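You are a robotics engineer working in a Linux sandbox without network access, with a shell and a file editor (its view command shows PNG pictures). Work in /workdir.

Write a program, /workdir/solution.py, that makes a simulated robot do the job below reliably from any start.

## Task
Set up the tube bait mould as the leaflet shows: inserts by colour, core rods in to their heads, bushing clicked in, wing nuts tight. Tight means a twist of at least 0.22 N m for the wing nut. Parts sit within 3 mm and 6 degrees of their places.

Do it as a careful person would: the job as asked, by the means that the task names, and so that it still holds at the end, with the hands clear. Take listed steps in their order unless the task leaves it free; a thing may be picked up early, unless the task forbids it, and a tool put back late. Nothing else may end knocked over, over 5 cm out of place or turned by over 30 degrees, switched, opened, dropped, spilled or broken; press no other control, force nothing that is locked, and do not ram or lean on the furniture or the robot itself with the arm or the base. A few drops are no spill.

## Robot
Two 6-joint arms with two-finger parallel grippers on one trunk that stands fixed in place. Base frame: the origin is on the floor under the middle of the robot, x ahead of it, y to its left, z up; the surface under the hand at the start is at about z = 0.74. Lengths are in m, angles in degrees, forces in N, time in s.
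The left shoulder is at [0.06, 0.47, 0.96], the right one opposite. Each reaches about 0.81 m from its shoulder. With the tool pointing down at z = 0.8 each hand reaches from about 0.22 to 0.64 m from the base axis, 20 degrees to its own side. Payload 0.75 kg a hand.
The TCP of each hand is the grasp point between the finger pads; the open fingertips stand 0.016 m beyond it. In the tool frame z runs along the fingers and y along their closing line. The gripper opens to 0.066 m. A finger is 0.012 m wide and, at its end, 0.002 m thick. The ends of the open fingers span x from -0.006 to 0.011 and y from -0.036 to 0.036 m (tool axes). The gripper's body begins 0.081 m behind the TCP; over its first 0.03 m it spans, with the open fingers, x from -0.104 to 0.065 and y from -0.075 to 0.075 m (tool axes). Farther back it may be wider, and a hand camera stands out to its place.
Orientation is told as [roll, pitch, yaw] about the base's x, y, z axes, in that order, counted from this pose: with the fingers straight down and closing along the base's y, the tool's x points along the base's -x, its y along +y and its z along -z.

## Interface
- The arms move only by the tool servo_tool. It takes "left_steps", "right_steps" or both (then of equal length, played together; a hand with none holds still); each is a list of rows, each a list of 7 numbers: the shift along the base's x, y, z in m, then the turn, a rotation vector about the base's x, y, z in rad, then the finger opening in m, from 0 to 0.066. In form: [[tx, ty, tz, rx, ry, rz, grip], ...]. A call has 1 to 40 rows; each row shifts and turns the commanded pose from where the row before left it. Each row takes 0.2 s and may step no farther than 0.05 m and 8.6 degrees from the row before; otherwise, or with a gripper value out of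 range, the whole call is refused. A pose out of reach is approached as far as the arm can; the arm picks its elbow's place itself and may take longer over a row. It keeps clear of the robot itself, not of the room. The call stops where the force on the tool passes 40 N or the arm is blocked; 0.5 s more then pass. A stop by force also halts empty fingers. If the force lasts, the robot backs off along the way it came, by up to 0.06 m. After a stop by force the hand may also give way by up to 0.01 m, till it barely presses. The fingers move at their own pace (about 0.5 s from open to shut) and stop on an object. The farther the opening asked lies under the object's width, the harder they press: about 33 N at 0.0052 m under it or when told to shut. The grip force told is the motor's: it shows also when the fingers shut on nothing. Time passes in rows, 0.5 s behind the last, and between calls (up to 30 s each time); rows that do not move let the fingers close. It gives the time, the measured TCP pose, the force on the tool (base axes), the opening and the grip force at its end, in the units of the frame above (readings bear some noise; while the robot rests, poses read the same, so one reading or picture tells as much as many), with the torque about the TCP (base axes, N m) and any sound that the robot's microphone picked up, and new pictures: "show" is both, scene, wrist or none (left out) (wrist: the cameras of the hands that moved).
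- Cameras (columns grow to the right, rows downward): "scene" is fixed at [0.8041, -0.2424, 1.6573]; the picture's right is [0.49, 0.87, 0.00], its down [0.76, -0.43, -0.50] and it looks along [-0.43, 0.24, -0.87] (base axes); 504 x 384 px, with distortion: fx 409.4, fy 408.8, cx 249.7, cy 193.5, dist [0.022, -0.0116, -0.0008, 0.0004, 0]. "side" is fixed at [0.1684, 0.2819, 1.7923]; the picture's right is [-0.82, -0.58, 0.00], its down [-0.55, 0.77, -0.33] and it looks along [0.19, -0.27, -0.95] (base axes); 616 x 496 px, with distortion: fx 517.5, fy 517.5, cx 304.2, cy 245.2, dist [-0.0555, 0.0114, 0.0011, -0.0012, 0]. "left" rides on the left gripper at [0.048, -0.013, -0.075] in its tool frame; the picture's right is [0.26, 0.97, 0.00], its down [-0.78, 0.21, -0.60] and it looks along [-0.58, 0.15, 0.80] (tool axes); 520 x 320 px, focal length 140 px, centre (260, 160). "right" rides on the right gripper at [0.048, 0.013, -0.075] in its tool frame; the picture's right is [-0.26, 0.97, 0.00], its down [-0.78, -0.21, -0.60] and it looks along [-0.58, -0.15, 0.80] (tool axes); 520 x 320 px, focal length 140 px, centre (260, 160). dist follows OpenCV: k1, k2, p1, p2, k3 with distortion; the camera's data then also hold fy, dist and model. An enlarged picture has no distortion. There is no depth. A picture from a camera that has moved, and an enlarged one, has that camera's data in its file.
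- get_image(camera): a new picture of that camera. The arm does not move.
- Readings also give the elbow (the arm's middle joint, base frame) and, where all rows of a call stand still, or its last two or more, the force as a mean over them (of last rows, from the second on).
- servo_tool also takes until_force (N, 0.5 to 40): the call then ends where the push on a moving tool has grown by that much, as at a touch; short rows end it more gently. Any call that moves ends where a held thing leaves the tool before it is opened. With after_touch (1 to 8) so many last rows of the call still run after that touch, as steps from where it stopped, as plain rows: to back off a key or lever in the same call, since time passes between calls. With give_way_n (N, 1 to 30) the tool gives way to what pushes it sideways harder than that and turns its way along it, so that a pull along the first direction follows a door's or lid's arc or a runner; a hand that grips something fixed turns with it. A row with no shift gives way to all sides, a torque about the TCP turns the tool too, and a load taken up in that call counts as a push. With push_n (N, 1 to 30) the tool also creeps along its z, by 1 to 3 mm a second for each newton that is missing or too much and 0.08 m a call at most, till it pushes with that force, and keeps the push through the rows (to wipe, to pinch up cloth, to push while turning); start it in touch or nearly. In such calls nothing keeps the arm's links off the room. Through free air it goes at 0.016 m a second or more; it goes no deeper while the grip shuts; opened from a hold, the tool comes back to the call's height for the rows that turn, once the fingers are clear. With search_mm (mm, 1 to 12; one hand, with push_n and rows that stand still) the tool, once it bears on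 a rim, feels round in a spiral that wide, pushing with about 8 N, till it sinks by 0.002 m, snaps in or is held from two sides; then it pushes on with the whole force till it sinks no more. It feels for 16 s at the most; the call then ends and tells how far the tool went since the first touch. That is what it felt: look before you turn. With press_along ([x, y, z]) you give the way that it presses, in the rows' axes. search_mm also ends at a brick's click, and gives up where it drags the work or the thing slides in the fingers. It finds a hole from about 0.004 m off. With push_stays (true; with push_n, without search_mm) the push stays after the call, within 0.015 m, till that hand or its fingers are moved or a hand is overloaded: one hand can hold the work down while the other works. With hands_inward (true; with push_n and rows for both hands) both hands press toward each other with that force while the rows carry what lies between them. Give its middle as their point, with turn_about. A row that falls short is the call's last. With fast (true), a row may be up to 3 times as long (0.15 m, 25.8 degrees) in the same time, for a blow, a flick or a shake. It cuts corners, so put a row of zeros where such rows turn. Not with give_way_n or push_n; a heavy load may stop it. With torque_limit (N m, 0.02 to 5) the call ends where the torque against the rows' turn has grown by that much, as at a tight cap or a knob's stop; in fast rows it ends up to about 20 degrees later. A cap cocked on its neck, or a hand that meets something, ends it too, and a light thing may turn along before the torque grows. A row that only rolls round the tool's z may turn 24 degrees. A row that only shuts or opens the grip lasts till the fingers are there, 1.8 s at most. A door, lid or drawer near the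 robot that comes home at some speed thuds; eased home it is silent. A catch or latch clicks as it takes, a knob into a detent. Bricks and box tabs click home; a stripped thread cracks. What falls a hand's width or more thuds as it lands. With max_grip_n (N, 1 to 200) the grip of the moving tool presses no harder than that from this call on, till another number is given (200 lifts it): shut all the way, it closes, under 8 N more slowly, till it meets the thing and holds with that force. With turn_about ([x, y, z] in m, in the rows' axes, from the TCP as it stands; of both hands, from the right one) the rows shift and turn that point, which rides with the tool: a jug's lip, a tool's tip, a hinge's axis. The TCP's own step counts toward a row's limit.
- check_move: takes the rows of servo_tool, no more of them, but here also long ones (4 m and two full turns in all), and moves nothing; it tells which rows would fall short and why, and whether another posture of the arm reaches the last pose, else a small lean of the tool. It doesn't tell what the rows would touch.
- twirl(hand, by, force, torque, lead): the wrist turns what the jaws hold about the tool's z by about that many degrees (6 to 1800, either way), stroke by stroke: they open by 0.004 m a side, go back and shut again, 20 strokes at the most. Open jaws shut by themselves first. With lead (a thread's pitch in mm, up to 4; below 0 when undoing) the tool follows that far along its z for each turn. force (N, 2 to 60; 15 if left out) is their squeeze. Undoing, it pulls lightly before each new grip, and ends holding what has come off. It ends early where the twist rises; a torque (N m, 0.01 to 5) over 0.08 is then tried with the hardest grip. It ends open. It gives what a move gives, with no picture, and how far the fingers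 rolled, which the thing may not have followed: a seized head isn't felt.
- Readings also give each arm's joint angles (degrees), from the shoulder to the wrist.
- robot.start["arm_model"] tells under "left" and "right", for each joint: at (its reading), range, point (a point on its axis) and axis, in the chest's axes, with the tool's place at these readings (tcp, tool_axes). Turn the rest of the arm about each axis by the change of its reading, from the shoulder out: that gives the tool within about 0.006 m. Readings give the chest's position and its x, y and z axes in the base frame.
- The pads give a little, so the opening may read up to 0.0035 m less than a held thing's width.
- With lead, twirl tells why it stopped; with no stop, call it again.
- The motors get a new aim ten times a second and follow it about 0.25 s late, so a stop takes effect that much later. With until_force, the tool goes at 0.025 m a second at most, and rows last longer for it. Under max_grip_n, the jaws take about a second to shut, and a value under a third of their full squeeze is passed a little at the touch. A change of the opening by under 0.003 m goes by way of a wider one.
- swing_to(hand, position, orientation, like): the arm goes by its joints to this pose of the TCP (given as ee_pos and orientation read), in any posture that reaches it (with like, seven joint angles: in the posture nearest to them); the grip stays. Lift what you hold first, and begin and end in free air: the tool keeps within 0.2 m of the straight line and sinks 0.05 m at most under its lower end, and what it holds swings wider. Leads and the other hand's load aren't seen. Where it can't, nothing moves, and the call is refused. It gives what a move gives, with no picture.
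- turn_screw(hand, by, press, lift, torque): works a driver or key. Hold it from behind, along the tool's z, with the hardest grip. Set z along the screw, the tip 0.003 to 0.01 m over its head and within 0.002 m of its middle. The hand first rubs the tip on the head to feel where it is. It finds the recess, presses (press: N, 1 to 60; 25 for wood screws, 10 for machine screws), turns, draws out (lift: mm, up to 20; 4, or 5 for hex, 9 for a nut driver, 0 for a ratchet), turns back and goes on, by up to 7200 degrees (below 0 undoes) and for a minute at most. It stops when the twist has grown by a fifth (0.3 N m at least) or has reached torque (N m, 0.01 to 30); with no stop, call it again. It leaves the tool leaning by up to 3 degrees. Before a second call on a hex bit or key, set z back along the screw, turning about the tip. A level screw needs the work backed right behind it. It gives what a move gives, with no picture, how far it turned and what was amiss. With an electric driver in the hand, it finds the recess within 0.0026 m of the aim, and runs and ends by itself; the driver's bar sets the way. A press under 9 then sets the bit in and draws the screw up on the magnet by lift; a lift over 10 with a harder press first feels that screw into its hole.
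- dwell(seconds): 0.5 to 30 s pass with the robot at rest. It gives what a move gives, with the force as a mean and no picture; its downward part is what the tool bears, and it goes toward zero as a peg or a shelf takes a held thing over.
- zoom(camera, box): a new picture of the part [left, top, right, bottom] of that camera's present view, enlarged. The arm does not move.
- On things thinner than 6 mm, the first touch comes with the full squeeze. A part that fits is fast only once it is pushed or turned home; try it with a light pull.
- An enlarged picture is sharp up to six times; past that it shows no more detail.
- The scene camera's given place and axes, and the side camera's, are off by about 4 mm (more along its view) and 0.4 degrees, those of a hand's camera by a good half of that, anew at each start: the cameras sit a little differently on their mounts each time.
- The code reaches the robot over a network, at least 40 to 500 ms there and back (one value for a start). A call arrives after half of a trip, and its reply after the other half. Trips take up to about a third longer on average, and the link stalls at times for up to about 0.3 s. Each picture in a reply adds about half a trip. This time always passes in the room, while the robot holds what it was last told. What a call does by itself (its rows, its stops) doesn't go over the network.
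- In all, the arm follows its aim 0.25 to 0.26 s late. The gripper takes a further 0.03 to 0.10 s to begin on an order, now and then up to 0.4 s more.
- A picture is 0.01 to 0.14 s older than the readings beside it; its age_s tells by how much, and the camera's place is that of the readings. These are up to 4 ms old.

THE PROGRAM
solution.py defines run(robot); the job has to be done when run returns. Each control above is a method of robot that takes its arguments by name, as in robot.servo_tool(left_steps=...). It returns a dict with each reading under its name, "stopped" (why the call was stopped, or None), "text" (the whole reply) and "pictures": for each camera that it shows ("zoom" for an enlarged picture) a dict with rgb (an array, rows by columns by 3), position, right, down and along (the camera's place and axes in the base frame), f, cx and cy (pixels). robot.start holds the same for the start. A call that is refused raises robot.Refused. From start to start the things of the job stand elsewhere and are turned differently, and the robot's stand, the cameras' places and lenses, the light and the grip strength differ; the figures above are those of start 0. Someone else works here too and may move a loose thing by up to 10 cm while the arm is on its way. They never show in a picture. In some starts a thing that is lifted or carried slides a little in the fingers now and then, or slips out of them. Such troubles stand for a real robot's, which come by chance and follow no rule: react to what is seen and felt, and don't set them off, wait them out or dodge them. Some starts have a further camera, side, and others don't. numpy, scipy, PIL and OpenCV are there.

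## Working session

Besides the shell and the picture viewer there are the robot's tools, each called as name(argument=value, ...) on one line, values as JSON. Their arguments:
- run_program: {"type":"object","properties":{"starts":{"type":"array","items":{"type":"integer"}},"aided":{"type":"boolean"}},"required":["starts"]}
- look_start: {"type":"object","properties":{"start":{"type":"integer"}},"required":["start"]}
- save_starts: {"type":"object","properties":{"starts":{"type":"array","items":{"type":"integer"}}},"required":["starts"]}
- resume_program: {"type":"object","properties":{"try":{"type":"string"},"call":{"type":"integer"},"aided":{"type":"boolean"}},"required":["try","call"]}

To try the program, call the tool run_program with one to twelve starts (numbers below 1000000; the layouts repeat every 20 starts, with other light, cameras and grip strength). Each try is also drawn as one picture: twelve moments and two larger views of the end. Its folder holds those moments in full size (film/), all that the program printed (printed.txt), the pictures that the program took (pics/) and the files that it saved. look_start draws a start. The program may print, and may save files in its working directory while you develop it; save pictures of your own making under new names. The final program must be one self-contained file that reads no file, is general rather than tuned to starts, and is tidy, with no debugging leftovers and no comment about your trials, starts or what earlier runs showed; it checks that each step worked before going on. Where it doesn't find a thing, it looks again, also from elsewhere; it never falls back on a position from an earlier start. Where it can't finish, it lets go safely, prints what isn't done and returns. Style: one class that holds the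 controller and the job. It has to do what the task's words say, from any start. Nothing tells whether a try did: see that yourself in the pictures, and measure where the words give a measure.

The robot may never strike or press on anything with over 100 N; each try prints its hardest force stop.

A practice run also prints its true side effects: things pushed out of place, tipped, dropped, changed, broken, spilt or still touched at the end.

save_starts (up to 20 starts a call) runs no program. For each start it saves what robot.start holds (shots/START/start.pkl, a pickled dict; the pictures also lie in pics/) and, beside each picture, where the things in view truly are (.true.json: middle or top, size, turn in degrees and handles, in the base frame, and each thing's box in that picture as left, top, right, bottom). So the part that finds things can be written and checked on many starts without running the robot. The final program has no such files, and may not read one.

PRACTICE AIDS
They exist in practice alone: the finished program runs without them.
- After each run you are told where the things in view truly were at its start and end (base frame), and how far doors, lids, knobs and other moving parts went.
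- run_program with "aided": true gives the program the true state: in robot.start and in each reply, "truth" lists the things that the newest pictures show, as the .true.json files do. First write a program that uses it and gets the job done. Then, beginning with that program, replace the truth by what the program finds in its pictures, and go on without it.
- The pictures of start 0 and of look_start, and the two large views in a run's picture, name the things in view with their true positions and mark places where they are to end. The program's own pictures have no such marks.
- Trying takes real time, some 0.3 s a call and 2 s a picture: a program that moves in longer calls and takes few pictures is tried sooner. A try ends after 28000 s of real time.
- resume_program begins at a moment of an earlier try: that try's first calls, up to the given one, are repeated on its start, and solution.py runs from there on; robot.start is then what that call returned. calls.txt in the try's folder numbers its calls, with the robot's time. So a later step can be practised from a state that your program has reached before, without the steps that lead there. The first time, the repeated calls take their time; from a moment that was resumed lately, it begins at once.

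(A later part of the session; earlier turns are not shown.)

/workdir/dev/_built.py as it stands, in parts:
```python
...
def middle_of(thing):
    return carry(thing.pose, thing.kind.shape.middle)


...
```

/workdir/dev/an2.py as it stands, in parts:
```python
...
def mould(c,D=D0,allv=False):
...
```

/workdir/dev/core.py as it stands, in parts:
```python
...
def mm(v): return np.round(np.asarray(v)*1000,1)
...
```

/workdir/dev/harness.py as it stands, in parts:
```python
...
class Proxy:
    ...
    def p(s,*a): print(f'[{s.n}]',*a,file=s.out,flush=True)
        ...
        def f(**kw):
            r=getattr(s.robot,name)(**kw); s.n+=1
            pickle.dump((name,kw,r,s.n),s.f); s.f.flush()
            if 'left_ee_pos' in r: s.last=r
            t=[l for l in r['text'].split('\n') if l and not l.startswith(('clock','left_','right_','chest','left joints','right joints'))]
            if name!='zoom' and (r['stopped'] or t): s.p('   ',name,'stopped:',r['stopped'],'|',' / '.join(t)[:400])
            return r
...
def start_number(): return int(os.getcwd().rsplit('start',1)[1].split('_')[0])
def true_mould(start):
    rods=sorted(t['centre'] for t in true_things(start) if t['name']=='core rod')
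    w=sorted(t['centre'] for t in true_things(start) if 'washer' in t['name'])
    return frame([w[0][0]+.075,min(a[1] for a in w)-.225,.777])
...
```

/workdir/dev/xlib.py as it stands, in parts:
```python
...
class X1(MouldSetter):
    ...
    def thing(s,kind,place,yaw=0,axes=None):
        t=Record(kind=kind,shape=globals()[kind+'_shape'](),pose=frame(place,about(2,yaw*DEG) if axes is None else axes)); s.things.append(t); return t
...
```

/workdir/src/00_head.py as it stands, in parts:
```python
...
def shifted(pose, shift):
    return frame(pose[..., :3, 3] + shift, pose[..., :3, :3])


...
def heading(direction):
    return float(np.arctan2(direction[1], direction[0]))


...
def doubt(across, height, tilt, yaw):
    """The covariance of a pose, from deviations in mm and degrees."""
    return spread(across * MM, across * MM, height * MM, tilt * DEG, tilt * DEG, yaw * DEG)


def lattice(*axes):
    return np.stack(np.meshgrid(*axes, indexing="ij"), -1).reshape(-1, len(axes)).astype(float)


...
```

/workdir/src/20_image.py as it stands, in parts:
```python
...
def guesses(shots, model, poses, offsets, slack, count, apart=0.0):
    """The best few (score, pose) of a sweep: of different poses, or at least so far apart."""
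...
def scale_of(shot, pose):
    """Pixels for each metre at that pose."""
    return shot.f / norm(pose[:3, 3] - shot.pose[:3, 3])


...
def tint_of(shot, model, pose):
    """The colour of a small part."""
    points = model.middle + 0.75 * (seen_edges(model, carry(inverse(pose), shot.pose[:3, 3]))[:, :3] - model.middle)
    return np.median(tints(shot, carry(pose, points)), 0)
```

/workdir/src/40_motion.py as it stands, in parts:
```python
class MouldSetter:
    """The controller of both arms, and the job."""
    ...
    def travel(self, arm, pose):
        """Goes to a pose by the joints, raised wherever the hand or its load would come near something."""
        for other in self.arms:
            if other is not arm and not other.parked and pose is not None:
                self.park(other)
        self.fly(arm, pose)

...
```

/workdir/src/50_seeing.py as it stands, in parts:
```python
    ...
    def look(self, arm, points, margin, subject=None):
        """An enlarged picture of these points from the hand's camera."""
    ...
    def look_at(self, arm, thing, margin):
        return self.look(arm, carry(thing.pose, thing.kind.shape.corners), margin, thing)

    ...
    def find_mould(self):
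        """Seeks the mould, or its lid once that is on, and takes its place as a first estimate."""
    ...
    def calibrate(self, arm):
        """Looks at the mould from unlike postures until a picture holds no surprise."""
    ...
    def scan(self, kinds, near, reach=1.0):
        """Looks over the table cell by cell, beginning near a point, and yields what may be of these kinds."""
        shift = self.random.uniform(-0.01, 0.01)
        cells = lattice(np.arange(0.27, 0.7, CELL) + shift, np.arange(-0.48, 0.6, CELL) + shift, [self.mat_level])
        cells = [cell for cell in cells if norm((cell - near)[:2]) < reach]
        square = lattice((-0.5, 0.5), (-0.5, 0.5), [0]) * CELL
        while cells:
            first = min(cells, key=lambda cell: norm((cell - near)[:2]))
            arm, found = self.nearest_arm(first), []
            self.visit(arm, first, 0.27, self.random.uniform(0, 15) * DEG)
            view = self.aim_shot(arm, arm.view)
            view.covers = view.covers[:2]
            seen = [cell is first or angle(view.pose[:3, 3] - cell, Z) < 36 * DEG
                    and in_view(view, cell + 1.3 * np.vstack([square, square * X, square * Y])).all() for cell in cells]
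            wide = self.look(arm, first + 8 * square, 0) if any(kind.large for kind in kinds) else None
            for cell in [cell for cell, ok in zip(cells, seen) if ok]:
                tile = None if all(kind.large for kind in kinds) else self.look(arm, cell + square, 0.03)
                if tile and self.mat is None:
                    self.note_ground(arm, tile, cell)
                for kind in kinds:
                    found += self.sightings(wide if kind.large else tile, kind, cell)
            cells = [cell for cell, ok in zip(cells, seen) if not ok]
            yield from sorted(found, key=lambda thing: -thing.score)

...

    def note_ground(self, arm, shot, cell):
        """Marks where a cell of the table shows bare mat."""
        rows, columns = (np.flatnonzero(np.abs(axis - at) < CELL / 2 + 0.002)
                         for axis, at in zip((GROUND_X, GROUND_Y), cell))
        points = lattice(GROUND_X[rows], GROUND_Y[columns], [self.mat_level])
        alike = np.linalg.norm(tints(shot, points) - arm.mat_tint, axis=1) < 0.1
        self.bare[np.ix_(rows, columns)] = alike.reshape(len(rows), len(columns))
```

```bash
cd /workdir; cat dev/xlib.py; ls runs
```

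```text
from harness import *
class X1(MouldSetter):
    def setup(s):
        s.p=s.robot.p; s.sn=start_number()
        s.mould=Record(shape=mould_shape(),pose=true_mould(s.sn)); s.L,s.R=s.arms
        for a in s.arms: s.renew_aim(a)
    def go(s,arm,pose,floor=0.86):
        q=s.joints(arm,pose); assert np.isfinite(strain(q)),(q/DEG)
        here=s.tool(arm)
        if here[2,3]<floor-0.01: s.glide(arm,shifted(here,(floor-here[2,3])*Z),0.03)
        up=shifted(pose,max(0,floor-pose[2,3])*Z)
        P=s.tool(arm,s.joint_way(arm,arm.q,s.joints(arm,up))); P[:,2,3]=np.maximum(P[:,2,3],floor-.01)
        path=s.joints(arm,P)
        if up[2,3]>pose[2,3]+1e-4: path=np.vstack([path,s.joints(arm,blend(up,pose))])
        r=s.drive(arm,path); s.p('go',arm.name,tw(difference(pose,s.tool(arm))),r)
    def park(s,arm): s.go(arm,frame([.3,arm.shoulder[1],1.0],tool_axes(0)))
    def view(s,arm,target,dist,yaw,lean):
        A=tool_axes(yaw*DEG,lean*DEG)
        return frame(target-A@(arm.camera[:3,3]+dist*unit(np.array([-.2,0,1.]))),A)
    def cal(s,arm,n=7):
        c=s.mould.pose[:3,3]
        V=np.array([s.view(arm,c,d,yaw,lean) for d in (.15,.19) for yaw in range(0,360,15) for lean in range(-35,46,10)])
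        Q=s.joints(arm,V); ok=(strain(Q)<1.2)&(np.abs(Q[:,5])<155*DEG)&(V[:,2,3]>.84)&(V[:,0,3]<c[0]+.03); V,Q=V[ok],Q[ok]; cost=strain(Q); s.p('views',len(V))
        done=[]; k=np.argmin(cost+np.abs(V[:,0,1]))
        for i in range(n):
            s.go(arm,V[k],0.85); s.see_mould(arm,c); done.append(Q[k])
            k=np.argmax(np.min([np.linalg.norm(Q-q,axis=1) for q in done],0)-.3*cost)
    def peek(s,arm,c):
        shot=s.look(arm,carry(s.mould.pose,s.mould.shape.corners))
        f=match([shot],s.mould.shape,s.mould.pose,spread(*[2*MM]*3,*[.7*DEG]*3),c)
        return f'true-read {tw(-f.twist)} {f.score:.2f}'
    def see_mould(s,arm,c):
        shot=s.look(arm,carry(s.mould.pose,s.mould.shape.corners)); before=s.mould.pose; cam0=shot.pose
        seen=s.calibrate(arm,shot,c); e=s.errors[arm.slot]; s.shot=shot
        s.p('cal',int(shot.f),None if seen is None else tw(difference(cam0@inverse(shot.pose)@seen,before)),(e[:6]/DEG).round(1),mm(e[6:9]))
        return seen
    def settle(s,arm,pose,tol=.6*MM,n=4):
        for k in range(n):
            s.glide(arm,pose,0.008); d=difference(pose,s.tool(arm)); s.p('settle',tw(d))
            if norm(d[:3])<tol: break
    def F(s,arm): return np.array(s.reply.get(arm.name+'_mean force',s.reply[arm.name+'_force']))
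    def save(s,name):
        d={k:v for k,v in s.__dict__.items() if k not in('robot','p','shot')}
        pickle.dump(d,open(f'{name}.pkl','wb')); s.p('CHECKPOINT',name)
    def load(s,f):
        s.__dict__.update(pickle.load(open(f,'rb'))); s.p=s.robot.p
    # ---- manipulation experiments
    def truth(s,name):
        return [t for t in true_things(s.sn) if name in t['name']]
    def thing(s,kind,place,yaw=0,axes=None):
        t=Record(kind=kind,shape=globals()[kind+'_shape'](),pose=frame(place,about(2,yaw*DEG) if axes is None else axes)); s.things.append(t); return t
    def snap(s,arm,shot,items,tag):
        im=overlay(shot,items,k=1,dot=10); Image.fromarray(im).save(f'{s.robot.n:03d}_{tag}.png')
    def find(s,arm,t,sd=3,yaw=5,tilt=.3,z=.4,tag='find'):
        shot=s.look(arm,carry(t.pose,t.shape.corners),.008)
        f=match([shot],t.shape,t.pose,spread(sd*MM,sd*MM,z*MM,tilt*DEG,tilt*DEG,yaw*DEG)); t.pose=f.pose
        s.p(tag,t.kind,tw(f.twist),f'{f.score:.2f}',f.count,mm(t.pose[:3,3])); s.snap(arm,shot,[(t.shape,t.pose)],tag+t.kind); return f
    def gp(s,point,yaw,lean,deep=12,x=2.5):
        A=tool_axes(yaw*DEG,lean*DEG); return frame(point-A@np.array([x,0,deep])*MM,A)
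    def grab(s,arm,t,T,opening,back=.03,n=3,**kw):
        s.set_grip(arm,opening); s.go(arm,shifted(T,back*Z)); s.settle(arm,T,1.0*MM,n)
        s.set_grip(arm,0,**kw)
        arm.load=t; t.held=inverse(s.tool(arm))@t.pose; s.p('grab',t.kind,'width',mm(arm.width),'F',s.reply[arm.name+'_grasp_force'],s.F(arm),tw(difference(T,s.tool(arm))))
    def inhand(s,arm,sd=2,rot=3):
        t=arm.load; shot=s.look(arm,carry(s.tool(arm)@t.held,t.shape.corners),.008); T=s.tool(arm); P=T@t.held
        f=fit([shot],t.shape,P,spread(*[sd*MM]*3,*[rot*DEG]*3),centre=T[:3,3],widths=(9,7,5,4,3,2,1.4,1,.7,.7)); t.held=inverse(T)@f.pose; t.pose=f.pose
        s.p('inhand',t.kind,tw(f.twist),f'{f.score:.2f}',f.count,'held',mm(t.held[:3,3]),'axis',f.pose[:3,2].round(3),'w',mm(arm.width)); s.snap(arm,shot,[(t.shape,f.pose)],'hand'+t.kind)
    def lift(s,arm,h=.05,step=.012): s.glide(arm,shifted(s.tool(arm),h*Z),step,free=False); s.p('lift',s.F(arm),mm(arm.width))
    def at(s,arm,P): return P@inverse(arm.load.held)
    def where(s,arm): return s.tool(arm)@arm.load.held
    def rel(s,arm): return mm(carry(inverse(s.mould.pose),s.where(arm)[:3,3]))
    def cover(s,arm,c):
        shot=s.look(arm,carry(s.mould.pose,s.mould.shape.corners)); before=s.mould.pose; cam0=shot.pose
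        if arm.load is not None: shot.covers.append((arm.load.shape,s.where(arm),2*MM))
        extra=shot.covers[2:]; seen=s.calibrate(arm,shot,c); shot.covers+=extra
        s.p('cover',int(shot.f),None if seen is None else tw(difference(cam0@inverse(shot.pose)@seen,before))); s.snap(arm,shot,[(s.mould.shape,s.mould.pose)],'mould')
    def press(s,arm,P,depths,step=.003):
        for d in depths:
            r=s.glide(arm,s.at(arm,shifted(P,d*MM*Z)),step,free=False); s.p('press',d,'rel',s.rel(arm),'F',s.F(arm),'w',mm(arm.width),r)
    def drop(s,arm,opening):
        arm.load.pose=s.where(arm); s.set_grip(arm,opening); arm.load=None
    def tr(s,name):
        r=s.robot.get_image(camera='scene')
        for t in r.get('truth',[]):
            if name in t['name'] and abs(t['centre'][1]-s.mould.pose[1,3])<.12: s.p('TRUE',t['name'],t['centre'],t['yaw'],t['tilt'],t['foot_top_z'])
    def wiggle(s,arm,P,depth,radius,turns=2,yaw=0):
        a=np.linspace(0,2*np.pi*turns,12*turns+1); r=radius*MM*np.minimum(1,a/np.pi/turns*1.2)
        poses=[s.at(arm,twisted(P,np.r_[k*np.cos(b),k*np.sin(b),depth*MM,0,0,yaw*DEG*np.sin(b*1.5)])) for b,k in zip(a,r)]+[s.at(arm,shifted(P,depth*MM*Z))]*2
        r=s.drive(arm,s.joints(arm,np.array(poses)),free=False); s.p('wiggle',depth,'rel',s.rel(arm),'F',s.F(arm),r)
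    def wing(s,a,n):
        shot=s.look(a,carry(n.pose,block((-21,21),(-21,21),(0,22))*MM),.002)
        F=[fit([shot],n.shape,twisted(n.pose,np.r_[0,0,0,0,0,y*DEG]),spread(.7*MM,.7*MM,1*MM,.3*DEG,.3*DEG,10*DEG),widths=(14,9,6,4,3,2,1.4,1)) for y in range(0,180,15)]
        f=max(F,key=lambda f:f.score); n.pose=f.pose; s.p('wing',round(heading(n.pose[:3,0])/DEG%180),mm(carry(inverse(s.mould.pose),n.pose[:3,3])),round(f.score,2)); s.snap(a,shot,[(n.shape,n.pose)],'wing')
    def spanner(s,a,n,lean,roll,up=0,h=.0075):
        c=carry(s.mould.pose,[0,.085,0]); c[2]=n.pose[2,3]+h
        z=unit(unit((c-a.shoulder)*[1,1,0])*np.tan(lean*DEG)-Z); y=unit(np.cross(z,n.pose[:3,0])); A=np.c_[np.cross(y,z),y,z]@about(2,roll*DEG)
        return frame(c-A@[.001,0,.015+up],A)
002_start0
003_start0
004_start0
005_start0
006_start0
006_start1
006_start3
007_start0
007_start1
008_start0
009_start0
010_start0
010_start1
011_start0
011_start1
012_start1
013_start1
013_start2
013_start5
014_start1
014_start21
015_start41
015_start61
016_start1
016_start21
017_start1
018_start1
019_start1
020_start1
021_start1
022_start1
023_start1
024_start1
025_start1
026_start1
027_start12
027_start15
027_start3
027_start4
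027_start6
027_start8
```

```bash
cd /workdir; python - <<'E'
import re
s=open('src/50_seeing.py').read()
a=s.index('            wide = self.look(arm, first + 8 * square, 0)')
b=s.index('    def note_ground')
s=s[:a]+'''            near_by = [cell for cell, ok in zip(cells, seen) if ok]
            cells = [cell for cell, ok in zip(cells, seen) if not ok]
            for kind in [kind for kind in kinds if kind.large]:
                wide = self.look(arm, first + 8 * square, 0)
                best = sorted((self.sightings(wide, kind, cell, 1) for cell in near_by), key=lambda ones: -ones[0].score)
                for rough, in best[:2]:
                    found += self.sightings(self.look_at(arm, rough, 0.02), kind, middle_of(rough), 2, 0.03)
            for cell in near_by if not all(kind.large for kind in kinds) else ():
                tile = self.look(arm, cell + square, 0.03)
                if self.mat is None:
                    self.note_ground(arm, tile, cell)
                found += [thing for kind in kinds if not kind.large for thing in self.sightings(tile, kind, cell, 3)]
            yield from sorted(found, key=lambda thing: -thing.score)

    def sightings(self, shot, kind, point, count, side=CELL):
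        """The things most like that kind in a square of the table."""
        shot.covers = shot.covers[:2]
        steps = np.arange(-side / 2, side / 2 + kind.slack, kind.slack)
        found = []
        for rank, rests in enumerate(kind.rests):
            for likeness, pose in guesses([shot], kind.shape, shifted(rests, np.r_[point[:2], self.mat_level]),
                                          lattice(steps, steps, [0]), kind.slack, count, 0 if kind.large else 0.02):
                fitted = fit([shot], kind.shape, pose, doubt(6, 6, 3 if kind.large else 1, 6),
                             coarse=1.5 * kind.slack * scale_of(shot, pose), fine=1.0)
                found.append(Record(kind=kind, pose=fitted.pose, score=fitted.score - 0.1 * (rank > 0),
                                    likeness=likeness, local=None, tint=tint_of(shot, kind.shape, fitted.pose)))
        return found

'''+s[b:]
open('src/50_seeing.py','w').write(s)
s=open('src/40_motion.py').read()
s=s.replace(' and pose is not None:',':')
open('src/40_motion.py','w').write(s)
E
cat > dev/exp.py <<'E'
from harness import *
def run(robot):
    R=Proxy(robot); J=MouldSetter(R); p=R.p
    see=J.see_mould
    def see2(arm,c):
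        s=see(arm,c); e=J.errors[arm.slot]; p('cal',arm.name,None if s is None else mm(s.surprise),(e[:6]/DEG).round(1),mm(e[6:9]),mm(e[12:]),mm(J.mould.pose[:3,3]),round(heading(J.mould.pose[:3,0])/DEG,2)); return s
    J.see_mould=see2; t=time.process_time()
    sg=J.sightings
    def sg2(shot,kind,point,count,side=CELL):
        F=sg(shot,kind,point,count,side)
        if side<CELL: p('sight',kind.name,int(shot.f),shot.size,[(round(f.score,2),round(f.likeness,2),mm(f.pose[:3,3]).tolist(),round(heading(f.pose[:3,0])/DEG)) for f in F])
        return F
    J.sightings=sg2
    J.find_mould(); p('mould',mm(J.mould.pose[:3,3]),heading(J.mould.pose[:3,0])/DEG,time.process_time()-t, mm(true_mould(start_number())[:3,3]))
    for a in J.arms: p('calibrated',J.calibrate(a),a.mat_tint,time.process_time()-t)
    p([np.median(s.tints,0).round(2) for s in J.steps if s.tints])
    tiles=[]
    def sight(shot,kind,cell,count,side=CELL):
        if kind.name=='lid': return sg2(shot,kind,cell,count,side)
        tiles.append((kind.name,cell,{k:v for k,v in vars(shot).items() if k not in('image','maps')}))
        return []
    J.sightings=sight
    list(J.scan([J.kinds['lid'],J.kinds['washer']],np.array([.45,-.5,0])))
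    del J.robot,J.see_mould,J.sightings
    pickle.dump((vars(J),tiles),open('tiles.pkl','wb')); p('done',R.last['clock'],time.process_time()-t)
E
cat solution.py
```

```text
import sys
sys.path.insert(0,'/workdir/dev')
from exp import run
```

run_program(starts=[4,6])

```text
start 4: the program ran to its end; ended at 263 s after 250 calls; force stops 0; side effects: none; picture: runs/028_start4/film.png
truly, at the start (base frame, m): guide pin middle [0.6, 0.143, 0.766], turned 63.0 degrees; guide pin middle [0.64, 0.296, 0.746], turned 91.0 degrees; red skirt insert middle [0.415, -0.23, 0.759], turned -90.0 degrees; core rod middle [0.525, -0.14, 0.765], turned -90.0 degrees; gold skirt insert middle [0.396, -0.282, 0.759], turned 87.0 degrees; core rod middle [0.525, -0.178, 0.765], turned -90.0 degrees; green skirt insert middle [0.349, -0.131, 0.759], turned 19.0 degrees; core rod middle [0.525, -0.216, 0.765], turned -90.0 degrees; blue skirt insert middle [0.321, -0.253, 0.759], turned 30.0 degrees; core rod middle [0.525, -0.254, 0.765], turned -90.0 degrees; purple skirt insert middle [0.301, -0.163, 0.759], turned 153.0 degrees; core rod middle [0.525, -0.292, 0.765], turned -90.0 degrees; tube mould lid middle [0.535, 0.34, 0.784], turned -90.0 degrees; clamp washer middle [0.41, 0.275, 0.761], turned -90.0 degrees; clamp washer middle [0.41, 0.325, 0.761], turned -90.0 degrees; sprue bushing middle [0.378, -0.036, 0.762], turned -87.0 degrees
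truly, at the end (base frame, m): guide pin middle [0.6, 0.143, 0.766], turned 63.0 degrees; guide pin middle [0.64, 0.296, 0.746], turned 91.0 degrees; red skirt insert middle [0.415, -0.23, 0.759], turned -90.0 degrees; core rod middle [0.525, -0.14, 0.765], turned -90.0 degrees; gold skirt insert middle [0.396, -0.282, 0.759], turned 87.0 degrees; core rod middle [0.525, -0.178, 0.765], turned -90.0 degrees; green skirt insert middle [0.349, -0.131, 0.759], turned 19.0 degrees; core rod middle [0.525, -0.216, 0.765], turned -90.0 degrees; blue skirt insert middle [0.321, -0.253, 0.759], turned 30.0 degrees; core rod middle [0.525, -0.254, 0.765], turned -90.0 degrees; purple skirt insert middle [0.301, -0.163, 0.759], turned 153.0 degrees; core rod middle [0.525, -0.292, 0.765], turned -90.0 degrees; tube mould lid middle [0.535, 0.34, 0.784], turned -90.0 degrees; clamp washer middle [0.41, 0.275, 0.761], turned -90.0 degrees; clamp washer middle [0.41, 0.325, 0.761], turned -90.0 degrees; sprue bushing middle [0.378, -0.036, 0.762], turned -87.0 degrees

start 6: the program ran to its end; ended at 271 s after 251 calls; force stops 0; side effects: none; picture: runs/028_start6/film.png
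truly, at the start (base frame, m): guide pin middle [0.348, 0.151, 0.766], turned 38.0 degrees; guide pin middle [0.654, -0.034, 0.766], turned 123.0 degrees; red skirt insert middle [0.465, -0.28, 0.759], turned -90.0 degrees; core rod middle [0.575, -0.19, 0.765], turned -90.0 degrees; gold skirt insert middle [0.445, -0.424, 0.75], turned 77.0 degrees; core rod middle [0.575, -0.228, 0.765], turned -90.0 degrees; green skirt insert middle [0.347, -0.208, 0.759], turned -34.0 degrees; core rod middle [0.575, -0.266, 0.765], turned -90.0 degrees; blue skirt insert middle [0.396, -0.343, 0.759], turned 148.0 degrees; core rod middle [0.575, -0.304, 0.765], turned -90.0 degrees; purple skirt insert middle [0.394, -0.254, 0.759], turned 12.0 degrees; core rod middle [0.575, -0.342, 0.765], turned -90.0 degrees; tube mould lid middle [0.585, 0.29, 0.784], turned -90.0 degrees; clamp washer middle [0.46, 0.225, 0.761], turned -90.0 degrees; clamp washer middle [0.46, 0.275, 0.761], turned -90.0 degrees; sprue bushing middle [0.503, -0.161, 0.762], turned -71.0 degrees
truly, at the end (base frame, m): guide pin middle [0.348, 0.151, 0.766], turned 38.0 degrees; guide pin middle [0.654, -0.034, 0.766], turned 123.0 degrees; red skirt insert middle [0.465, -0.28, 0.759], turned -90.0 degrees; core rod middle [0.575, -0.19, 0.765], turned -90.0 degrees; gold skirt insert middle [0.445, -0.424, 0.75], turned 77.0 degrees; core rod middle [0.575, -0.228, 0.765], turned -90.0 degrees; green skirt insert middle [0.347, -0.208, 0.759], turned -34.0 degrees; core rod middle [0.575, -0.266, 0.765], turned -90.0 degrees; blue skirt insert middle [0.396, -0.343, 0.759], turned 148.0 degrees; core rod middle [0.575, -0.304, 0.765], turned -90.0 degrees; purple skirt insert middle [0.394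, -0.254, 0.759], turned 12.0 degrees; core rod middle [0.575, -0.342, 0.765], turned -90.0 degrees; tube mould lid middle [0.585, 0.29, 0.784], turned -90.0 degrees; clamp washer middle [0.46, 0.225, 0.761], turned -90.0 degrees; clamp washer middle [0.46, 0.275, 0.761], turned -90.0 degrees; sprue bushing middle [0.503, -0.161, 0.762], turned -71.0 degrees
```

```bash
cd /workdir; ls -d runs/028*; cat runs/028_start4/log.txt; cat runs/028_start6/log.txt
```

```text
runs/028_start4
runs/028_start6
[6] sight mould 276 [520 320] [(0.84, 0.59, [474.1, 48.6, 776.7], 1), (0.65, 0.49, [474.1, 48.7, 776.9], -179)]
[7] sight mould 277 [520 320] [(0.83, 0.59, [474.1, 48.7, 776.7], 1), (0.64, 0.49, [474.2, 48.7, 776.8], -179)]
[7] mould [474.1  48.6 777. ] 1.243613174009624 1.4207527589999998 [485.  50. 777.]
[9] cal left 37.8 [-0.9 -0.  -0.2  4.5 -1.   0.1] [ 0.6 -0.3 -0.2] [-0.7 -0.4 -0.4] [492.6  58.4 777.2] 0.59
[12] cal left 4.8 [-0.9 -0.   0.2  5.3 -1.4 -0.1] [ 0.7  0.1 -0.5] [-0.8 -0.4  0.1] [493.2  58.  777. ] 0.13
[14] cal left 1.4 [-0.9 -0.   0.1  5.2 -1.3 -0.1] [ 1.1 -0.1 -0.2] [-0.8 -0.4  0. ] [493.5  58.  777. ] 0.15
[16] cal left 2.2 [-0.8  0.3 -0.2  5.1 -1.3 -0.1] [ 1.2 -0.6 -1. ] [-0.8 -0.3  0.9] [493.6  57.1 776.6] 0.22
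[18] cal left 1.1 [-0.8  0.3 -0.2  5.1 -1.4 -0.2] [ 1.4 -0.4 -1.3] [-0.8 -0.3  0.9] [493.7  57.1 776.6] 0.4
[18] calibrated True [-0.1144  0.0474] 3.1696537229999997
[21] cal right 20.8 [-0.3  0.  -0.   1.6 -2.1 -2.6] [-0.4 -0.   0.2] [ 0.6 -0.1  0. ] [489.   53.  776.6] -0.21
[24] cal right 6.3 [-0.1  0.1 -0.2  1.5 -2.1 -2.5] [-0.6 -2.3  1. ] [ 0.6  0.6 -0.2] [489.1  52.2 776.7] -0.19
[26] cal right 2.3 [-0.2  0.1 -0.5  1.7 -2.  -3. ] [-0.8 -1.6  2. ] [ 0.4  1.  -0.8] [490.6  53.3 776.9] 0.05
[28] cal right 0.4 [-0.2  0.1 -0.5  1.8 -2.  -3.2] [-1.  -1.8  2.4] [ 0.4  1.  -0.9] [491.   53.6 776.9] 0.12
[30] cal right 0.2 [-0.2  0.1 -0.5  1.8 -2.  -3.2] [-1.  -1.7  2.3] [ 0.4  1.1 -1. ] [491.1  53.6 776.9] 0.14
[30] calibrated True [-0.1177  0.0462] 4.963978889
[30] [array([ 0.53, -0.01]), array([0.34, 0.33]), array([-0.25,  0.26]), array([-0.38, -0.33]), array([-0.01, -0.32])]
[33] sight lid 325 [520 320] [(0.25, 0.19, [481.1, -455.1, 747.7], 1), (0.24, 0.19, [482.2, -452.3, 746.1], -180)]
[37] sight lid 275 [520 320] [(0.38, 0.27, [544.1, -496.1, 758.1], 92), (0.36, 0.26, [543.7, -495.9, 759.2], -88)]
[41] sight lid 245 [520 320] [(0.32, 0.23, [359.5, -501.9, 749.6], 91), (0.31, 0.22, [366.2, -498.7, 761.7], -89)]
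[45] sight lid 304 [520 320] [(0.43, 0.3, [422.3, -298.4, 756.6], 90), (0.43, 0.29, [426.7, -300.3, 760.7], -90)]
[46] sight lid 341 [520 320] [(0.33, 0.3, [512.1, -405.3, 779.4], 89), (0.33, 0.29, [511.6, -405.4, 781.0], -90)]
[52] sight lid 265 [520 320] [(0.46, 0.32, [395.9, -299.4, 756.0], -90), (0.46, 0.3, [395.3, -297.5, 753.3], 90)]
[53] sight lid 287 [520 320] [(0.27, 0.19, [424.6, -400.6, 755.2], 88), (0.26, 0.18, [424.0, -400.9, 756.2], -91)]
[58] sight lid 296 [520 320] [(0.36, 0.33, [644.2, -488.5, 750.4], -84), (0.4, 0.32, [652.6, -479.1, 714.9], 91)]
[59] sight lid 297 [520 320] [(0.38, 0.33, [644.9, -488.9, 747.8], -83), (0.4, 0.33, [653.8, -479.3, 713.3], 92)]
[64] sight lid 335 [520 320] [(0.34, 0.35, [648.3, -408.9, 743.5], -107), (0.34, 0.32, [651.2, -410.6, 747.6], 73)]
[65] sight lid 377 [520 320] [(0.38, 0.3, [645.8, -447.1, 764.0], -81), (0.43, 0.29, [647.4, -430.1, 722.3], 89)]
[70] sight lid 275 [520 320] [(0.45, 0.26, [234.3, -448.9, 750.5], -180), (0.31, 0.25, [213.2, -454.4, 756.1], 16)]
[74] sight lid 277 [520 320] [(0.44, 0.3, [501.6, -296.6, 748.2], 90), (0.39, 0.27, [500.1, -295.9, 745.6], -90)]
[75] sight lid 295 [520 320] [(0.42, 0.31, [412.1, -296.4, 755.3], -90), (0.35, 0.3, [416.5, -294.1, 764.8], 85)]
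[81] sight lid 257 [520 320] [(0.36, 0.26, [239.6, -429.7, 765.2], 180), (0.34, 0.24, [238.9, -428.3, 765.5], -1)]
[85] sight lid 293 [520 320] [(0.34, 0.3, [567.6, -252.1, 768.0], -175), (0.5, 0.29, [571.8, -250.1, 770.2], 0)]
[86] sight lid 272 [520 320] [(0.46, 0.29, [571.8, -285.7, 771.0], -180), (0.44, 0.29, [572.1, -285.8, 769.6], 0)]
[91] sight lid 264 [520 320] [(0.54, 0.34, [240.9, -293.1, 763.4], 178), (0.55, 0.32, [240.9, -304.1, 771.4], 0)]
[95] sight lid 248 [520 320] [(0.43, 0.3, [509.4, -261.2, 730.5], -4), (0.39, 0.29, [508.4, -264.4, 743.4], 174)]
[96] sight lid 289 [520 320] [(0.36, 0.33, [311.1, -165.1, 737.3], -178), (0.35, 0.3, [327.5, -165.2, 741.8], 25)]
[101] sight lid 253 [520 320] [(0.32, 0.24, [648.4, -326.8, 754.3], -106), (0.34, 0.22, [641.9, -339.4, 746.5], 88)]
[102] sight lid 295 [520 320] [(0.28, 0.2, [625.3, -294.0, 744.3], 14), (0.27, 0.19, [644.4, -314.3, 769.2], -115)]
[107] sight lid 276 [520 320] [(0.42, 0.31, [299.3, -241.8, 742.5], 0), (0.35, 0.29, [298.6, -245.4, 731.7], -178)]
[111] sight lid 263 [520 320] [(0.47, 0.31, [245.4, -57.1, 761.1], -180), (0.43, 0.3, [241.5, -50.3, 756.6], 0)]
[112] sight lid 283 [520 320] [(0.34, 0.28, [415.7, -195.6, 770.7], -90), (0.41, 0.27, [407.5, -209.2, 763.0], 86)]
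[118] sight lid 307 [520 320] [(0.31, 0.3, [393.0, -31.5, 735.1], -6), (0.3, 0.28, [388.6, -37.6, 738.1], 172)]
[119] sight lid 262 [520 320] [(0.36, 0.3, [504.9, -152.6, 749.7], 8), (0.36, 0.26, [513.3, -158.7, 747.4], -169)]
[124] sight lid 245 [520 320] [(0.41, 0.32, [578.6, -195.4, 760.9], -180), (0.35, 0.3, [576.2, -194.5, 749.5], -20)]
[125] sight lid 297 [520 320] [(0.35, 0.32, [496.2, -33.1, 750.0], 5), (0.39, 0.32, [496.5, -39.0, 763.4], -176)]
[130] sight lid 253 [520 320] [(0.51, 0.32, [239.8, -192.4, 773.1], 180), (0.43, 0.31, [238.3, -172.7, 766.6], 1)]
[134] sight lid 277 [520 320] [(0.4, 0.26, [683.2, -151.0, 740.6], 0), (0.38, 0.25, [682.5, -156.0, 743.1], -180)]
[135] sight lid 295 [520 320] [(0.37, 0.28, [584.6, -32.7, 750.1], 180), (0.29, 0.27, [589.7, -35.4, 750.3], -4)]
[140] sight lid 327 [520 320] [(0.48, 0.41, [493.4, 21.9, 761.5], -179), (0.38, 0.41, [489.5, 45.7, 761.5], 4)]
[141] sight lid 260 [520 320] [(0.43, 0.35, [540.9, 7.5, 755.7], -88), (0.47, 0.34, [540.7, 5.4, 757.9], 90)]
[147] sight lid 293 [520 320] [(0.52, 0.3, [236.5, 5.8, 750.6], 180), (0.49, 0.29, [236.9, 6.9, 751.2], 0)]
[148] sight lid 359 [520 320] [(0.3, 0.32, [467.1, 5.5, 726.6], 101), (0.38, 0.3, [447.1, 3.3, 753.6], -91)]
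[154] sight lid 309 [520 320] [(0.41, 0.36, [712.0, -32.7, 732.8], 1), (0.57, 0.36, [709.4, -31.3, 722.8], 177)]
[159] sight lid 377 [520 320] [(0.7, 0.51, [489.9, 53.1, 767.4], -179), (0.55, 0.49, [499.8, 67.4, 725.8], 0)]
[160] sight lid 423 [520 320] [(0.65, 0.47, [489.9, 53.1, 767.3], 1), (0.67, 0.47, [490.0, 53.1, 767.1], -179)]
[167] sight lid 327 [520 320] [(0.36, 0.28, [412.2, 321.8, 730.3], -69), (0.37, 0.27, [436.8, 290.9, 754.0], 0)]
[168] sight lid 276 [520 320] [(0.35, 0.27, [449.2, 195.3, 753.6], 25), (0.31, 0.27, [436.5, 193.8, 739.0], 165)]
[174] sight lid 353 [520 320] [(0.86, 0.62, [540.5, 344.5, 761.8], 0), (0.75, 0.59, [540.5, 344.6, 761.8], -180)]
[175] sight lid 300 [520 320] [(0.35, 0.34, [537.8, 108.6, 745.5], 101), (0.45, 0.32, [532.0, 103.0, 741.3], -90)]
[180] sight lid 632 [520 320] [(0.36, 0.31, [386.1, 265.5, 769.5], -91), (0.36, 0.3, [386.1, 261.0, 769.8], 88)]
[181] sight lid 370 [520 320] [(0.43, 0.33, [238.0, 206.6, 758.2], 178), (0.49, 0.33, [237.8, 202.6, 769.6], 0)]
[188] sight lid 270 [520 320] [(0.53, 0.4, [684.5, 122.6, 757.1], 179), (0.47, 0.38, [681.5, 126.6, 763.9], 2)]
[189] sight lid 327 [520 320] [(0.4, 0.34, [575.2, 200.1, 753.0], 88), (0.37, 0.34, [576.8, 194.6, 757.8], -96)]
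[194] sight lid 467 [520 320] [(0.22, 0.27, [391.1, 201.7, 745.2], -84), (0.21, 0.27, [389.9, 204.3, 743.4], 95)]
[198] sight lid 348 [520 320] [(0.86, 0.64, [540.5, 344.9, 761.9], 0), (0.7, 0.61, [540.0, 345.1, 761.1], -180)]
[199] sight lid 299 [520 320] [(0.44, 0.37, [683.0, 121.8, 758.2], 179), (0.5, 0.35, [682.7, 120.8, 756.7], -1)]
[205] sight lid 311 [520 320] [(0.52, 0.4, [682.9, 193.7, 753.7], 0), (0.45, 0.35, [680.7, 187.2, 762.1], -179)]
[209] sight lid 463 [520 320] [(0.38, 0.25, [391.1, 398.5, 743.5], 88), (0.32, 0.23, [388.4, 410.7, 747.2], -85)]
[210] sight lid 262 [520 320] [(0.44, 0.28, [410.7, 323.5, 754.7], -86), (0.32, 0.27, [413.5, 330.4, 753.1], 126)]
[216] sight lid 245 [520 320] [(0.53, 0.36, [239.8, 329.5, 776.7], 180), (0.53, 0.35, [238.4, 330.7, 771.4], 0)]
[220] sight lid 341 [520 320] [(0.86, 0.59, [539.8, 345.5, 761.3], 0), (0.76, 0.53, [539.9, 345.8, 761.3], -180)]
[221] sight lid 408 [520 320] [(0.34, 0.26, [532.3, 509.3, 727.4], 90), (0.31, 0.25, [537.3, 505.3, 747.4], -90)]
[227] sight lid 272 [520 320] [(0.49, 0.38, [398.3, 406.3, 751.6], 92), (0.46, 0.37, [401.1, 407.9, 737.8], -88)]
[228] sight lid 380 [520 320] [(0.26, 0.22, [349.1, 503.6, 749.0], -91), (0.26, 0.21, [350.1, 504.0, 744.6], 90)]
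[233] sight lid 293 [520 320] [(0.86, 0.65, [539.5, 345.2, 761.2], 0), (0.69, 0.56, [539.9, 345.0, 763.8], -180)]
[234] sight lid 328 [520 320] [(0.26, 0.23, [398.9, 467.6, 781.0], -106), (0.22, 0.21, [391.2, 468.7, 766.9], 81)]
[239] sight lid 275 [520 320] [(0.36, 0.34, [239.5, 383.8, 750.5], -171), (0.38, 0.32, [242.6, 385.9, 756.5], 10)]
[240] sight lid 299 [520 320] [(0.46, 0.32, [233.9, 447.4, 767.5], -178), (0.42, 0.3, [235.6, 448.1, 771.0], 0)]
[245] sight lid 390 [520 320] [(0.33, 0.26, [637.8, 402.0, 732.0], -179), (0.27, 0.23, [640.5, 406.9, 743.2], -1)]
[249] sight lid 371 [520 320] [(0.36, 0.3, [573.2, 443.3, 758.5], 180), (0.33, 0.3, [579.0, 432.9, 752.4], -76)]
[250] done 261.9 33.747672417
[6] sight mould 297 [520 320] [(0.35, 0.25, [261.9, 52.3, 768.1], -177), (0.33, 0.21, [274.3, 62.7, 785.8], 0)]
[7] sight mould 353 [520 320] [(0.3, 0.25, [500.8, 135.3, 790.3], 16), (0.3, 0.24, [510.3, 142.2, 788.8], 29)]
[10] sight mould 260 [520 320] [(0.8, 0.52, [540.4, 10.5, 771.4], -1), (0.58, 0.42, [540.4, 10.6, 771.6], 179)]
[11] sight mould 293 [520 320] [(0.29, 0.28, [283.7, -55.4, 778.3], -5), (0.25, 0.25, [294.9, -54.7, 780.1], 165)]
[11] mould [540.4  10.5 777. ] -0.5300022790594588 2.2967783090000005 [535.   0. 777.]
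[13] cal left 21.7 [ 0.7 -0.2 -0.  -4.6  0.9 -1.1] [-0.4  0.3 -0. ] [0.4 0.4 0.3] [529.3  -0.6 776.9] 1.45
[16] cal left 5.8 [ 0.9 -0.1 -0.  -4.7  0.1 -0.2] [-0.  -1.  -0.2] [0.4 0.6 0.3] [530.1  -4.9 776.9] 0.52
[18] cal left 1.4 [ 0.9 -0.1 -0.3 -5.  -0.1  0.6] [ 0.8 -1.4  0.6] [ 0.4  0.7 -0.5] [531.5  -7.3 777.2] -0.14
[20] cal left 0.8 [ 0.9 -0.1 -0.5 -5.   0.1  0.7] [ 0.9 -1.3  1. ] [ 0.3  0.7 -0.7] [531.8  -7.7 777.3] -0.2
[23] cal left 0.9 [ 0.9 -0.2 -0.3 -5.   0.   0.8] [ 1.1 -1.4  1.6] [ 0.3  0.7 -0.7] [531.7  -7.7 777.3] -0.23
[23] calibrated True [-0.1654  0.0358] 3.7675311380000007
[26] cal right 19.2 [-0.5 -0.2  0.3  0.4  1.1 -1.8] [-0.1 -0.8 -0.1] [ 0.1 -1.2  0.2] [533.4  -4.6 777.3] -0.03
[29] cal right 3.1 [-0.5 -0.2  0.3  0.5  1.  -1.9] [-1.   0.1 -0.1] [-0.  -1.7 -0. ] [533.7  -3.6 777.4] -0.02
[31] cal right 1.3 [-0.4 -0.2  0.2  0.5  1.3 -1.8] [-0.9  0.2  0.1] [ 0.  -2.2 -0.4] [533.1  -3.6 777.6] -0.12
[33] cal right 1.1 [-0.4 -0.2  0.1  0.5  1.4 -1.7] [-0.8  0.   0.3] [-0.  -2.5 -0.6] [532.9  -3.6 777.7] -0.18
[35] cal right 0.9 [-0.4 -0.  -0.1  0.4  1.4 -1.7] [-0.9  0.1  0.2] [-0.1 -2.7 -0.3] [533.1  -3.1 777.6] -0.17
[35] calibrated True [-0.1543  0.0365] 5.490304991
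[35] [array([ 0.61, -0.02]), array([0.37, 0.41]), array([-0.31,  0.27]), array([-0.44, -0.38]), array([-0.03, -0.36])]
[38] sight lid 301 [520 320] [(0.42, 0.21, [230.8, -498.6, 742.6], 179), (0.38, 0.2, [238.9, -498.3, 749.4], -2)]
[39] sight lid 325 [520 320] [(0.25, 0.22, [469.5, -459.9, 752.0], -91), (0.25, 0.22, [463.6, -460.5, 755.4], 86)]
[45] sight lid 303 [520 320] [(0.3, 0.19, [580.0, -468.3, 730.2], -104), (0.3, 0.18, [579.4, -468.7, 730.9], 76)]
[49] sight lid 278 [520 320] [(0.39, 0.23, [485.3, -349.9, 758.7], -92), (0.3, 0.22, [504.6, -336.4, 754.6], -30)]
[53] sight lid 281 [520 320] [(0.46, 0.29, [555.6, -352.7, 745.7], 90), (0.34, 0.28, [552.0, -334.4, 759.5], -175)]
[54] sight lid 415 [520 320] [(0.36, 0.38, [664.5, -457.8, 759.6], -93), (0.33, 0.34, [662.8, -446.1, 769.4], 74)]
[59] sight lid 264 [520 320] [(0.44, 0.27, [394.1, -352.9, 755.9], -90), (0.43, 0.27, [395.5, -353.6, 759.2], 90)]
[63] sight lid 350 [520 320] [(0.4, 0.31, [569.3, -352.8, 748.0], 90), (0.34, 0.28, [566.5, -356.1, 750.4], -92)]
[64] sight lid 318 [520 320] [(0.3, 0.25, [650.0, -390.8, 756.2], -89), (0.25, 0.22, [649.7, -379.9, 761.2], 74)]
[69] sight lid 368 [520 320] [(0.39, 0.3, [404.4, -348.0, 759.5], -90), (0.36, 0.29, [405.2, -346.9, 764.1], 91)]
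[70] sight lid 359 [520 320] [(0.4, 0.29, [404.2, -348.0, 759.3], -90), (0.36, 0.29, [408.1, -346.4, 766.3], 90)]
[76] sight lid 434 [520 320] [(0.31, 0.26, [556.1, -323.3, 763.7], 91), (0.34, 0.25, [559.6, -321.6, 754.2], -90)]
[80] sight lid 254 [520 320] [(0.39, 0.31, [674.8, -516.8, 752.5], -80), (0.35, 0.31, [675.8, -517.4, 751.8], 100)]
[84] sight lid 262 [520 320] [(0.4, 0.3, [569.6, -323.1, 730.0], -178), (0.35, 0.29, [578.8, -338.2, 756.5], 10)]
[85] sight lid 423 [520 320] [(0.21, 0.21, [681.0, -333.6, 746.9], 74), (0.25, 0.21, [679.8, -336.9, 752.2], -108)]
[90] sight lid 320 [520 320] [(0.52, 0.3, [239.4, -290.3, 742.4], 179), (0.5, 0.29, [239.1, -290.8, 739.5], -1)]
[94] sight lid 334 [520 320] [(0.37, 0.23, [277.2, -238.8, 731.4], 1), (0.36, 0.23, [292.0, -231.0, 753.3], -172)]
[95] sight lid 253 [520 320] [(0.39, 0.27, [391.1, -257.4, 756.1], -179), (0.33, 0.26, [389.8, -249.8, 734.2], 95)]
[101] sight lid 285 [520 320] [(0.4, 0.33, [561.3, -248.8, 766.9], 89), (0.41, 0.32, [572.6, -255.9, 739.9], -169)]
[105] sight lid 295 [520 320] [(0.42, 0.31, [571.1, -259.4, 729.1], -168), (0.41, 0.3, [575.5, -258.0, 720.4], 12)]
[106] sight lid 339 [520 320] [(0.37, 0.3, [702.8, -224.7, 750.8], 91), (0.35, 0.3, [694.3, -245.3, 762.1], -90)]
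[111] sight lid 303 [520 320] [(0.35, 0.25, [293.4, -166.7, 754.2], -171), (0.32, 0.25, [279.3, -177.8, 731.9], 5)]
[112] sight lid 278 [520 320] [(0.34, 0.24, [499.1, -167.7, 765.7], -179), (0.33, 0.23, [500.0, -172.4, 748.9], -2)]
[119] sight lid 265 [520 320] [(0.34, 0.29, [506.5, -171.5, 759.3], -175), (0.34, 0.28, [505.1, -165.9, 749.6], 5)]
[123] sight lid 320 [520 320] [(0.4, 0.36, [566.2, -203.9, 752.6], 16), (0.39, 0.33, [567.1, -204.8, 755.0], -164)]
[124] sight lid 283 [520 320] [(0.44, 0.33, [535.4, -89.0, 770.2], -178), (0.37, 0.28, [536.5, -95.8, 755.9], 3)]
[130] sight lid 278 [520 320] [(0.45, 0.27, [721.5, -168.5, 761.1], 0), (0.36, 0.27, [721.9, -184.1, 758.3], 180)]
[134] sight lid 301 [520 320] [(0.52, 0.35, [241.9, -115.0, 755.1], -179), (0.51, 0.35, [241.7, -114.7, 754.8], 1)]
[135] sight lid 303 [520 320] [(0.31, 0.2, [343.1, -119.0, 745.2], 180), (0.32, 0.19, [340.2, -113.9, 739.6], 0)]
[140] sight lid 310 [520 320] [(0.35, 0.28, [628.7, -23.0, 736.3], -2), (0.3, 0.26, [624.0, -30.9, 737.0], -174)]
[144] sight lid 340 [520 320] [(0.48, 0.35, [534.9, 40.6, 740.0], -2), (0.5, 0.35, [532.0, 35.9, 767.1], -179)]
[145] sight lid 296 [520 320] [(0.44, 0.38, [275.1, 28.4, 733.2], 179), (0.42, 0.36, [280.6, 28.2, 745.1], 0)]
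[153] sight lid 293 [520 320] [(0.39, 0.34, [575.5, 18.1, 738.9], 85), (0.42, 0.32, [575.0, 15.7, 740.4], -93)]
[154] sight lid 265 [520 320] [(0.54, 0.38, [522.2, 42.3, 731.1], 179), (0.49, 0.35, [524.8, 43.5, 744.4], -1)]
[159] sight lid 278 [520 320] [(0.43, 0.31, [719.3, -25.7, 758.3], -2), (0.39, 0.27, [721.1, -25.5, 751.7], 179)]
[164] sight lid 289 [520 320] [(0.43, 0.23, [280.6, 219.3, 747.2], 180), (0.31, 0.22, [284.7, 226.2, 751.3], 0)]
[165] sight lid 288 [520 320] [(0.31, 0.25, [442.2, 109.2, 768.6], 90), (0.33, 0.22, [440.6, 110.1, 766.2], -90)]
[172] sight lid 407 [520 320] [(0.3, 0.25, [530.2, 129.6, 748.1], 97), (0.32, 0.25, [530.2, 128.2, 751.7], -82)]
[173] sight lid 306 [520 320] [(0.4, 0.27, [241.0, 236.3, 740.3], 0), (0.39, 0.27, [241.4, 237.9, 741.3], 179)]
[179] sight lid 396 [520 320] [(0.38, 0.31, [476.9, 267.0, 730.3], 1), (0.37, 0.3, [476.6, 266.9, 728.8], -179)]
[180] sight lid 473 [520 320] [(0.22, 0.28, [530.3, 350.9, 742.7], -86), (0.24, 0.28, [526.1, 343.1, 751.1], 93)]
[186] sight lid 318 [520 320] [(0.35, 0.35, [571.9, 196.7, 757.7], 170), (0.39, 0.32, [582.9, 194.6, 764.4], -1)]
[187] sight lid 340 [520 320] [(0.45, 0.25, [723.4, 27.6, 744.2], -1), (0.41, 0.24, [722.5, 28.1, 748.0], 179)]
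[192] sight lid 307 [520 320] [(0.86, 0.62, [584.6, 285.1, 766.0], 0), (0.76, 0.58, [584.8, 285.4, 766.4], 180)]
[193] sight lid 265 [520 320] [(0.4, 0.29, [626.9, 136.7, 725.9], 0), (0.41, 0.27, [629.4, 137.1, 729.8], -179)]
[198] sight lid 309 [520 320] [(0.38, 0.29, [453.6, 264.8, 759.2], -73), (0.37, 0.28, [454.0, 272.4, 756.3], 111)]
[199] sight lid 372 [520 320] [(0.26, 0.24, [342.8, 298.8, 741.3], 179), (0.34, 0.21, [346.7, 302.8, 739.5], 3)]
[205] sight lid 332 [520 320] [(0.39, 0.32, [619.6, 284.3, 766.7], -179), (0.33, 0.32, [622.8, 286.1, 762.6], -4)]
[206] sight lid 339 [520 320] [(0.43, 0.24, [584.5, 372.7, 765.2], 1), (0.42, 0.23, [585.2, 393.6, 763.9], 179)]
[211] sight lid 311 [520 320] [(0.47, 0.36, [448.1, 341.9, 747.4], 94), (0.44, 0.33, [447.6, 341.5, 748.4], -86)]
[212] sight lid 482 [520 320] [(0.28, 0.26, [398.1, 450.6, 749.1], 88), (0.27, 0.24, [397.6, 449.6, 752.0], -93)]
[217] sight lid 277 [520 320] [(0.85, 0.55, [585.6, 285.8, 766.3], 0), (0.69, 0.51, [585.8, 285.5, 767.9], 180)]
[218] sight lid 393 [520 320] [(0.41, 0.36, [429.5, 346.7, 733.4], -90), (0.43, 0.36, [428.7, 347.2, 730.8], 90)]
[224] sight lid 297 [520 320] [(0.42, 0.29, [237.3, 374.4, 765.7], -179), (0.42, 0.29, [236.8, 374.9, 764.4], 2)]
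[225] sight lid 262 [520 320] [(0.46, 0.35, [237.2, 329.4, 761.0], 0), (0.5, 0.35, [237.1, 329.7, 776.6], -180)]
[230] sight lid 285 [520 320] [(0.31, 0.29, [624.9, 367.2, 749.2], -75), (0.4, 0.29, [629.7, 375.8, 746.7], -3)]
[234] sight lid 349 [520 320] [(0.25, 0.27, [631.8, 368.1, 753.7], -74), (0.26, 0.26, [627.5, 372.0, 744.9], 106)]
[235] sight lid 325 [520 320] [(0.34, 0.27, [595.2, 445.3, 732.5], 88), (0.33, 0.25, [596.8, 444.4, 730.4], -94)]
[240] sight lid 311 [520 320] [(0.23, 0.22, [349.6, 531.1, 747.1], 176), (0.21, 0.21, [351.6, 532.4, 754.8], -2)]
[241] sight lid 251 [520 320] [(0.13, 0.13, [425.3, 533.7, 757.8], 5), (0.12, 0.13, [423.0, 534.7, 756.5], -175)]
[246] sight lid 282 [520 320] [(0.34, 0.29, [591.9, 462.8, 759.9], -84), (0.37, 0.27, [586.6, 444.1, 739.0], 87)]
[250] sight lid 256 [520 320] [(0.44, 0.31, [241.6, 459.9, 736.5], 180), (0.45, 0.3, [225.3, 492.1, 751.9], -4)]
[251] done 269.7 34.015725799
```

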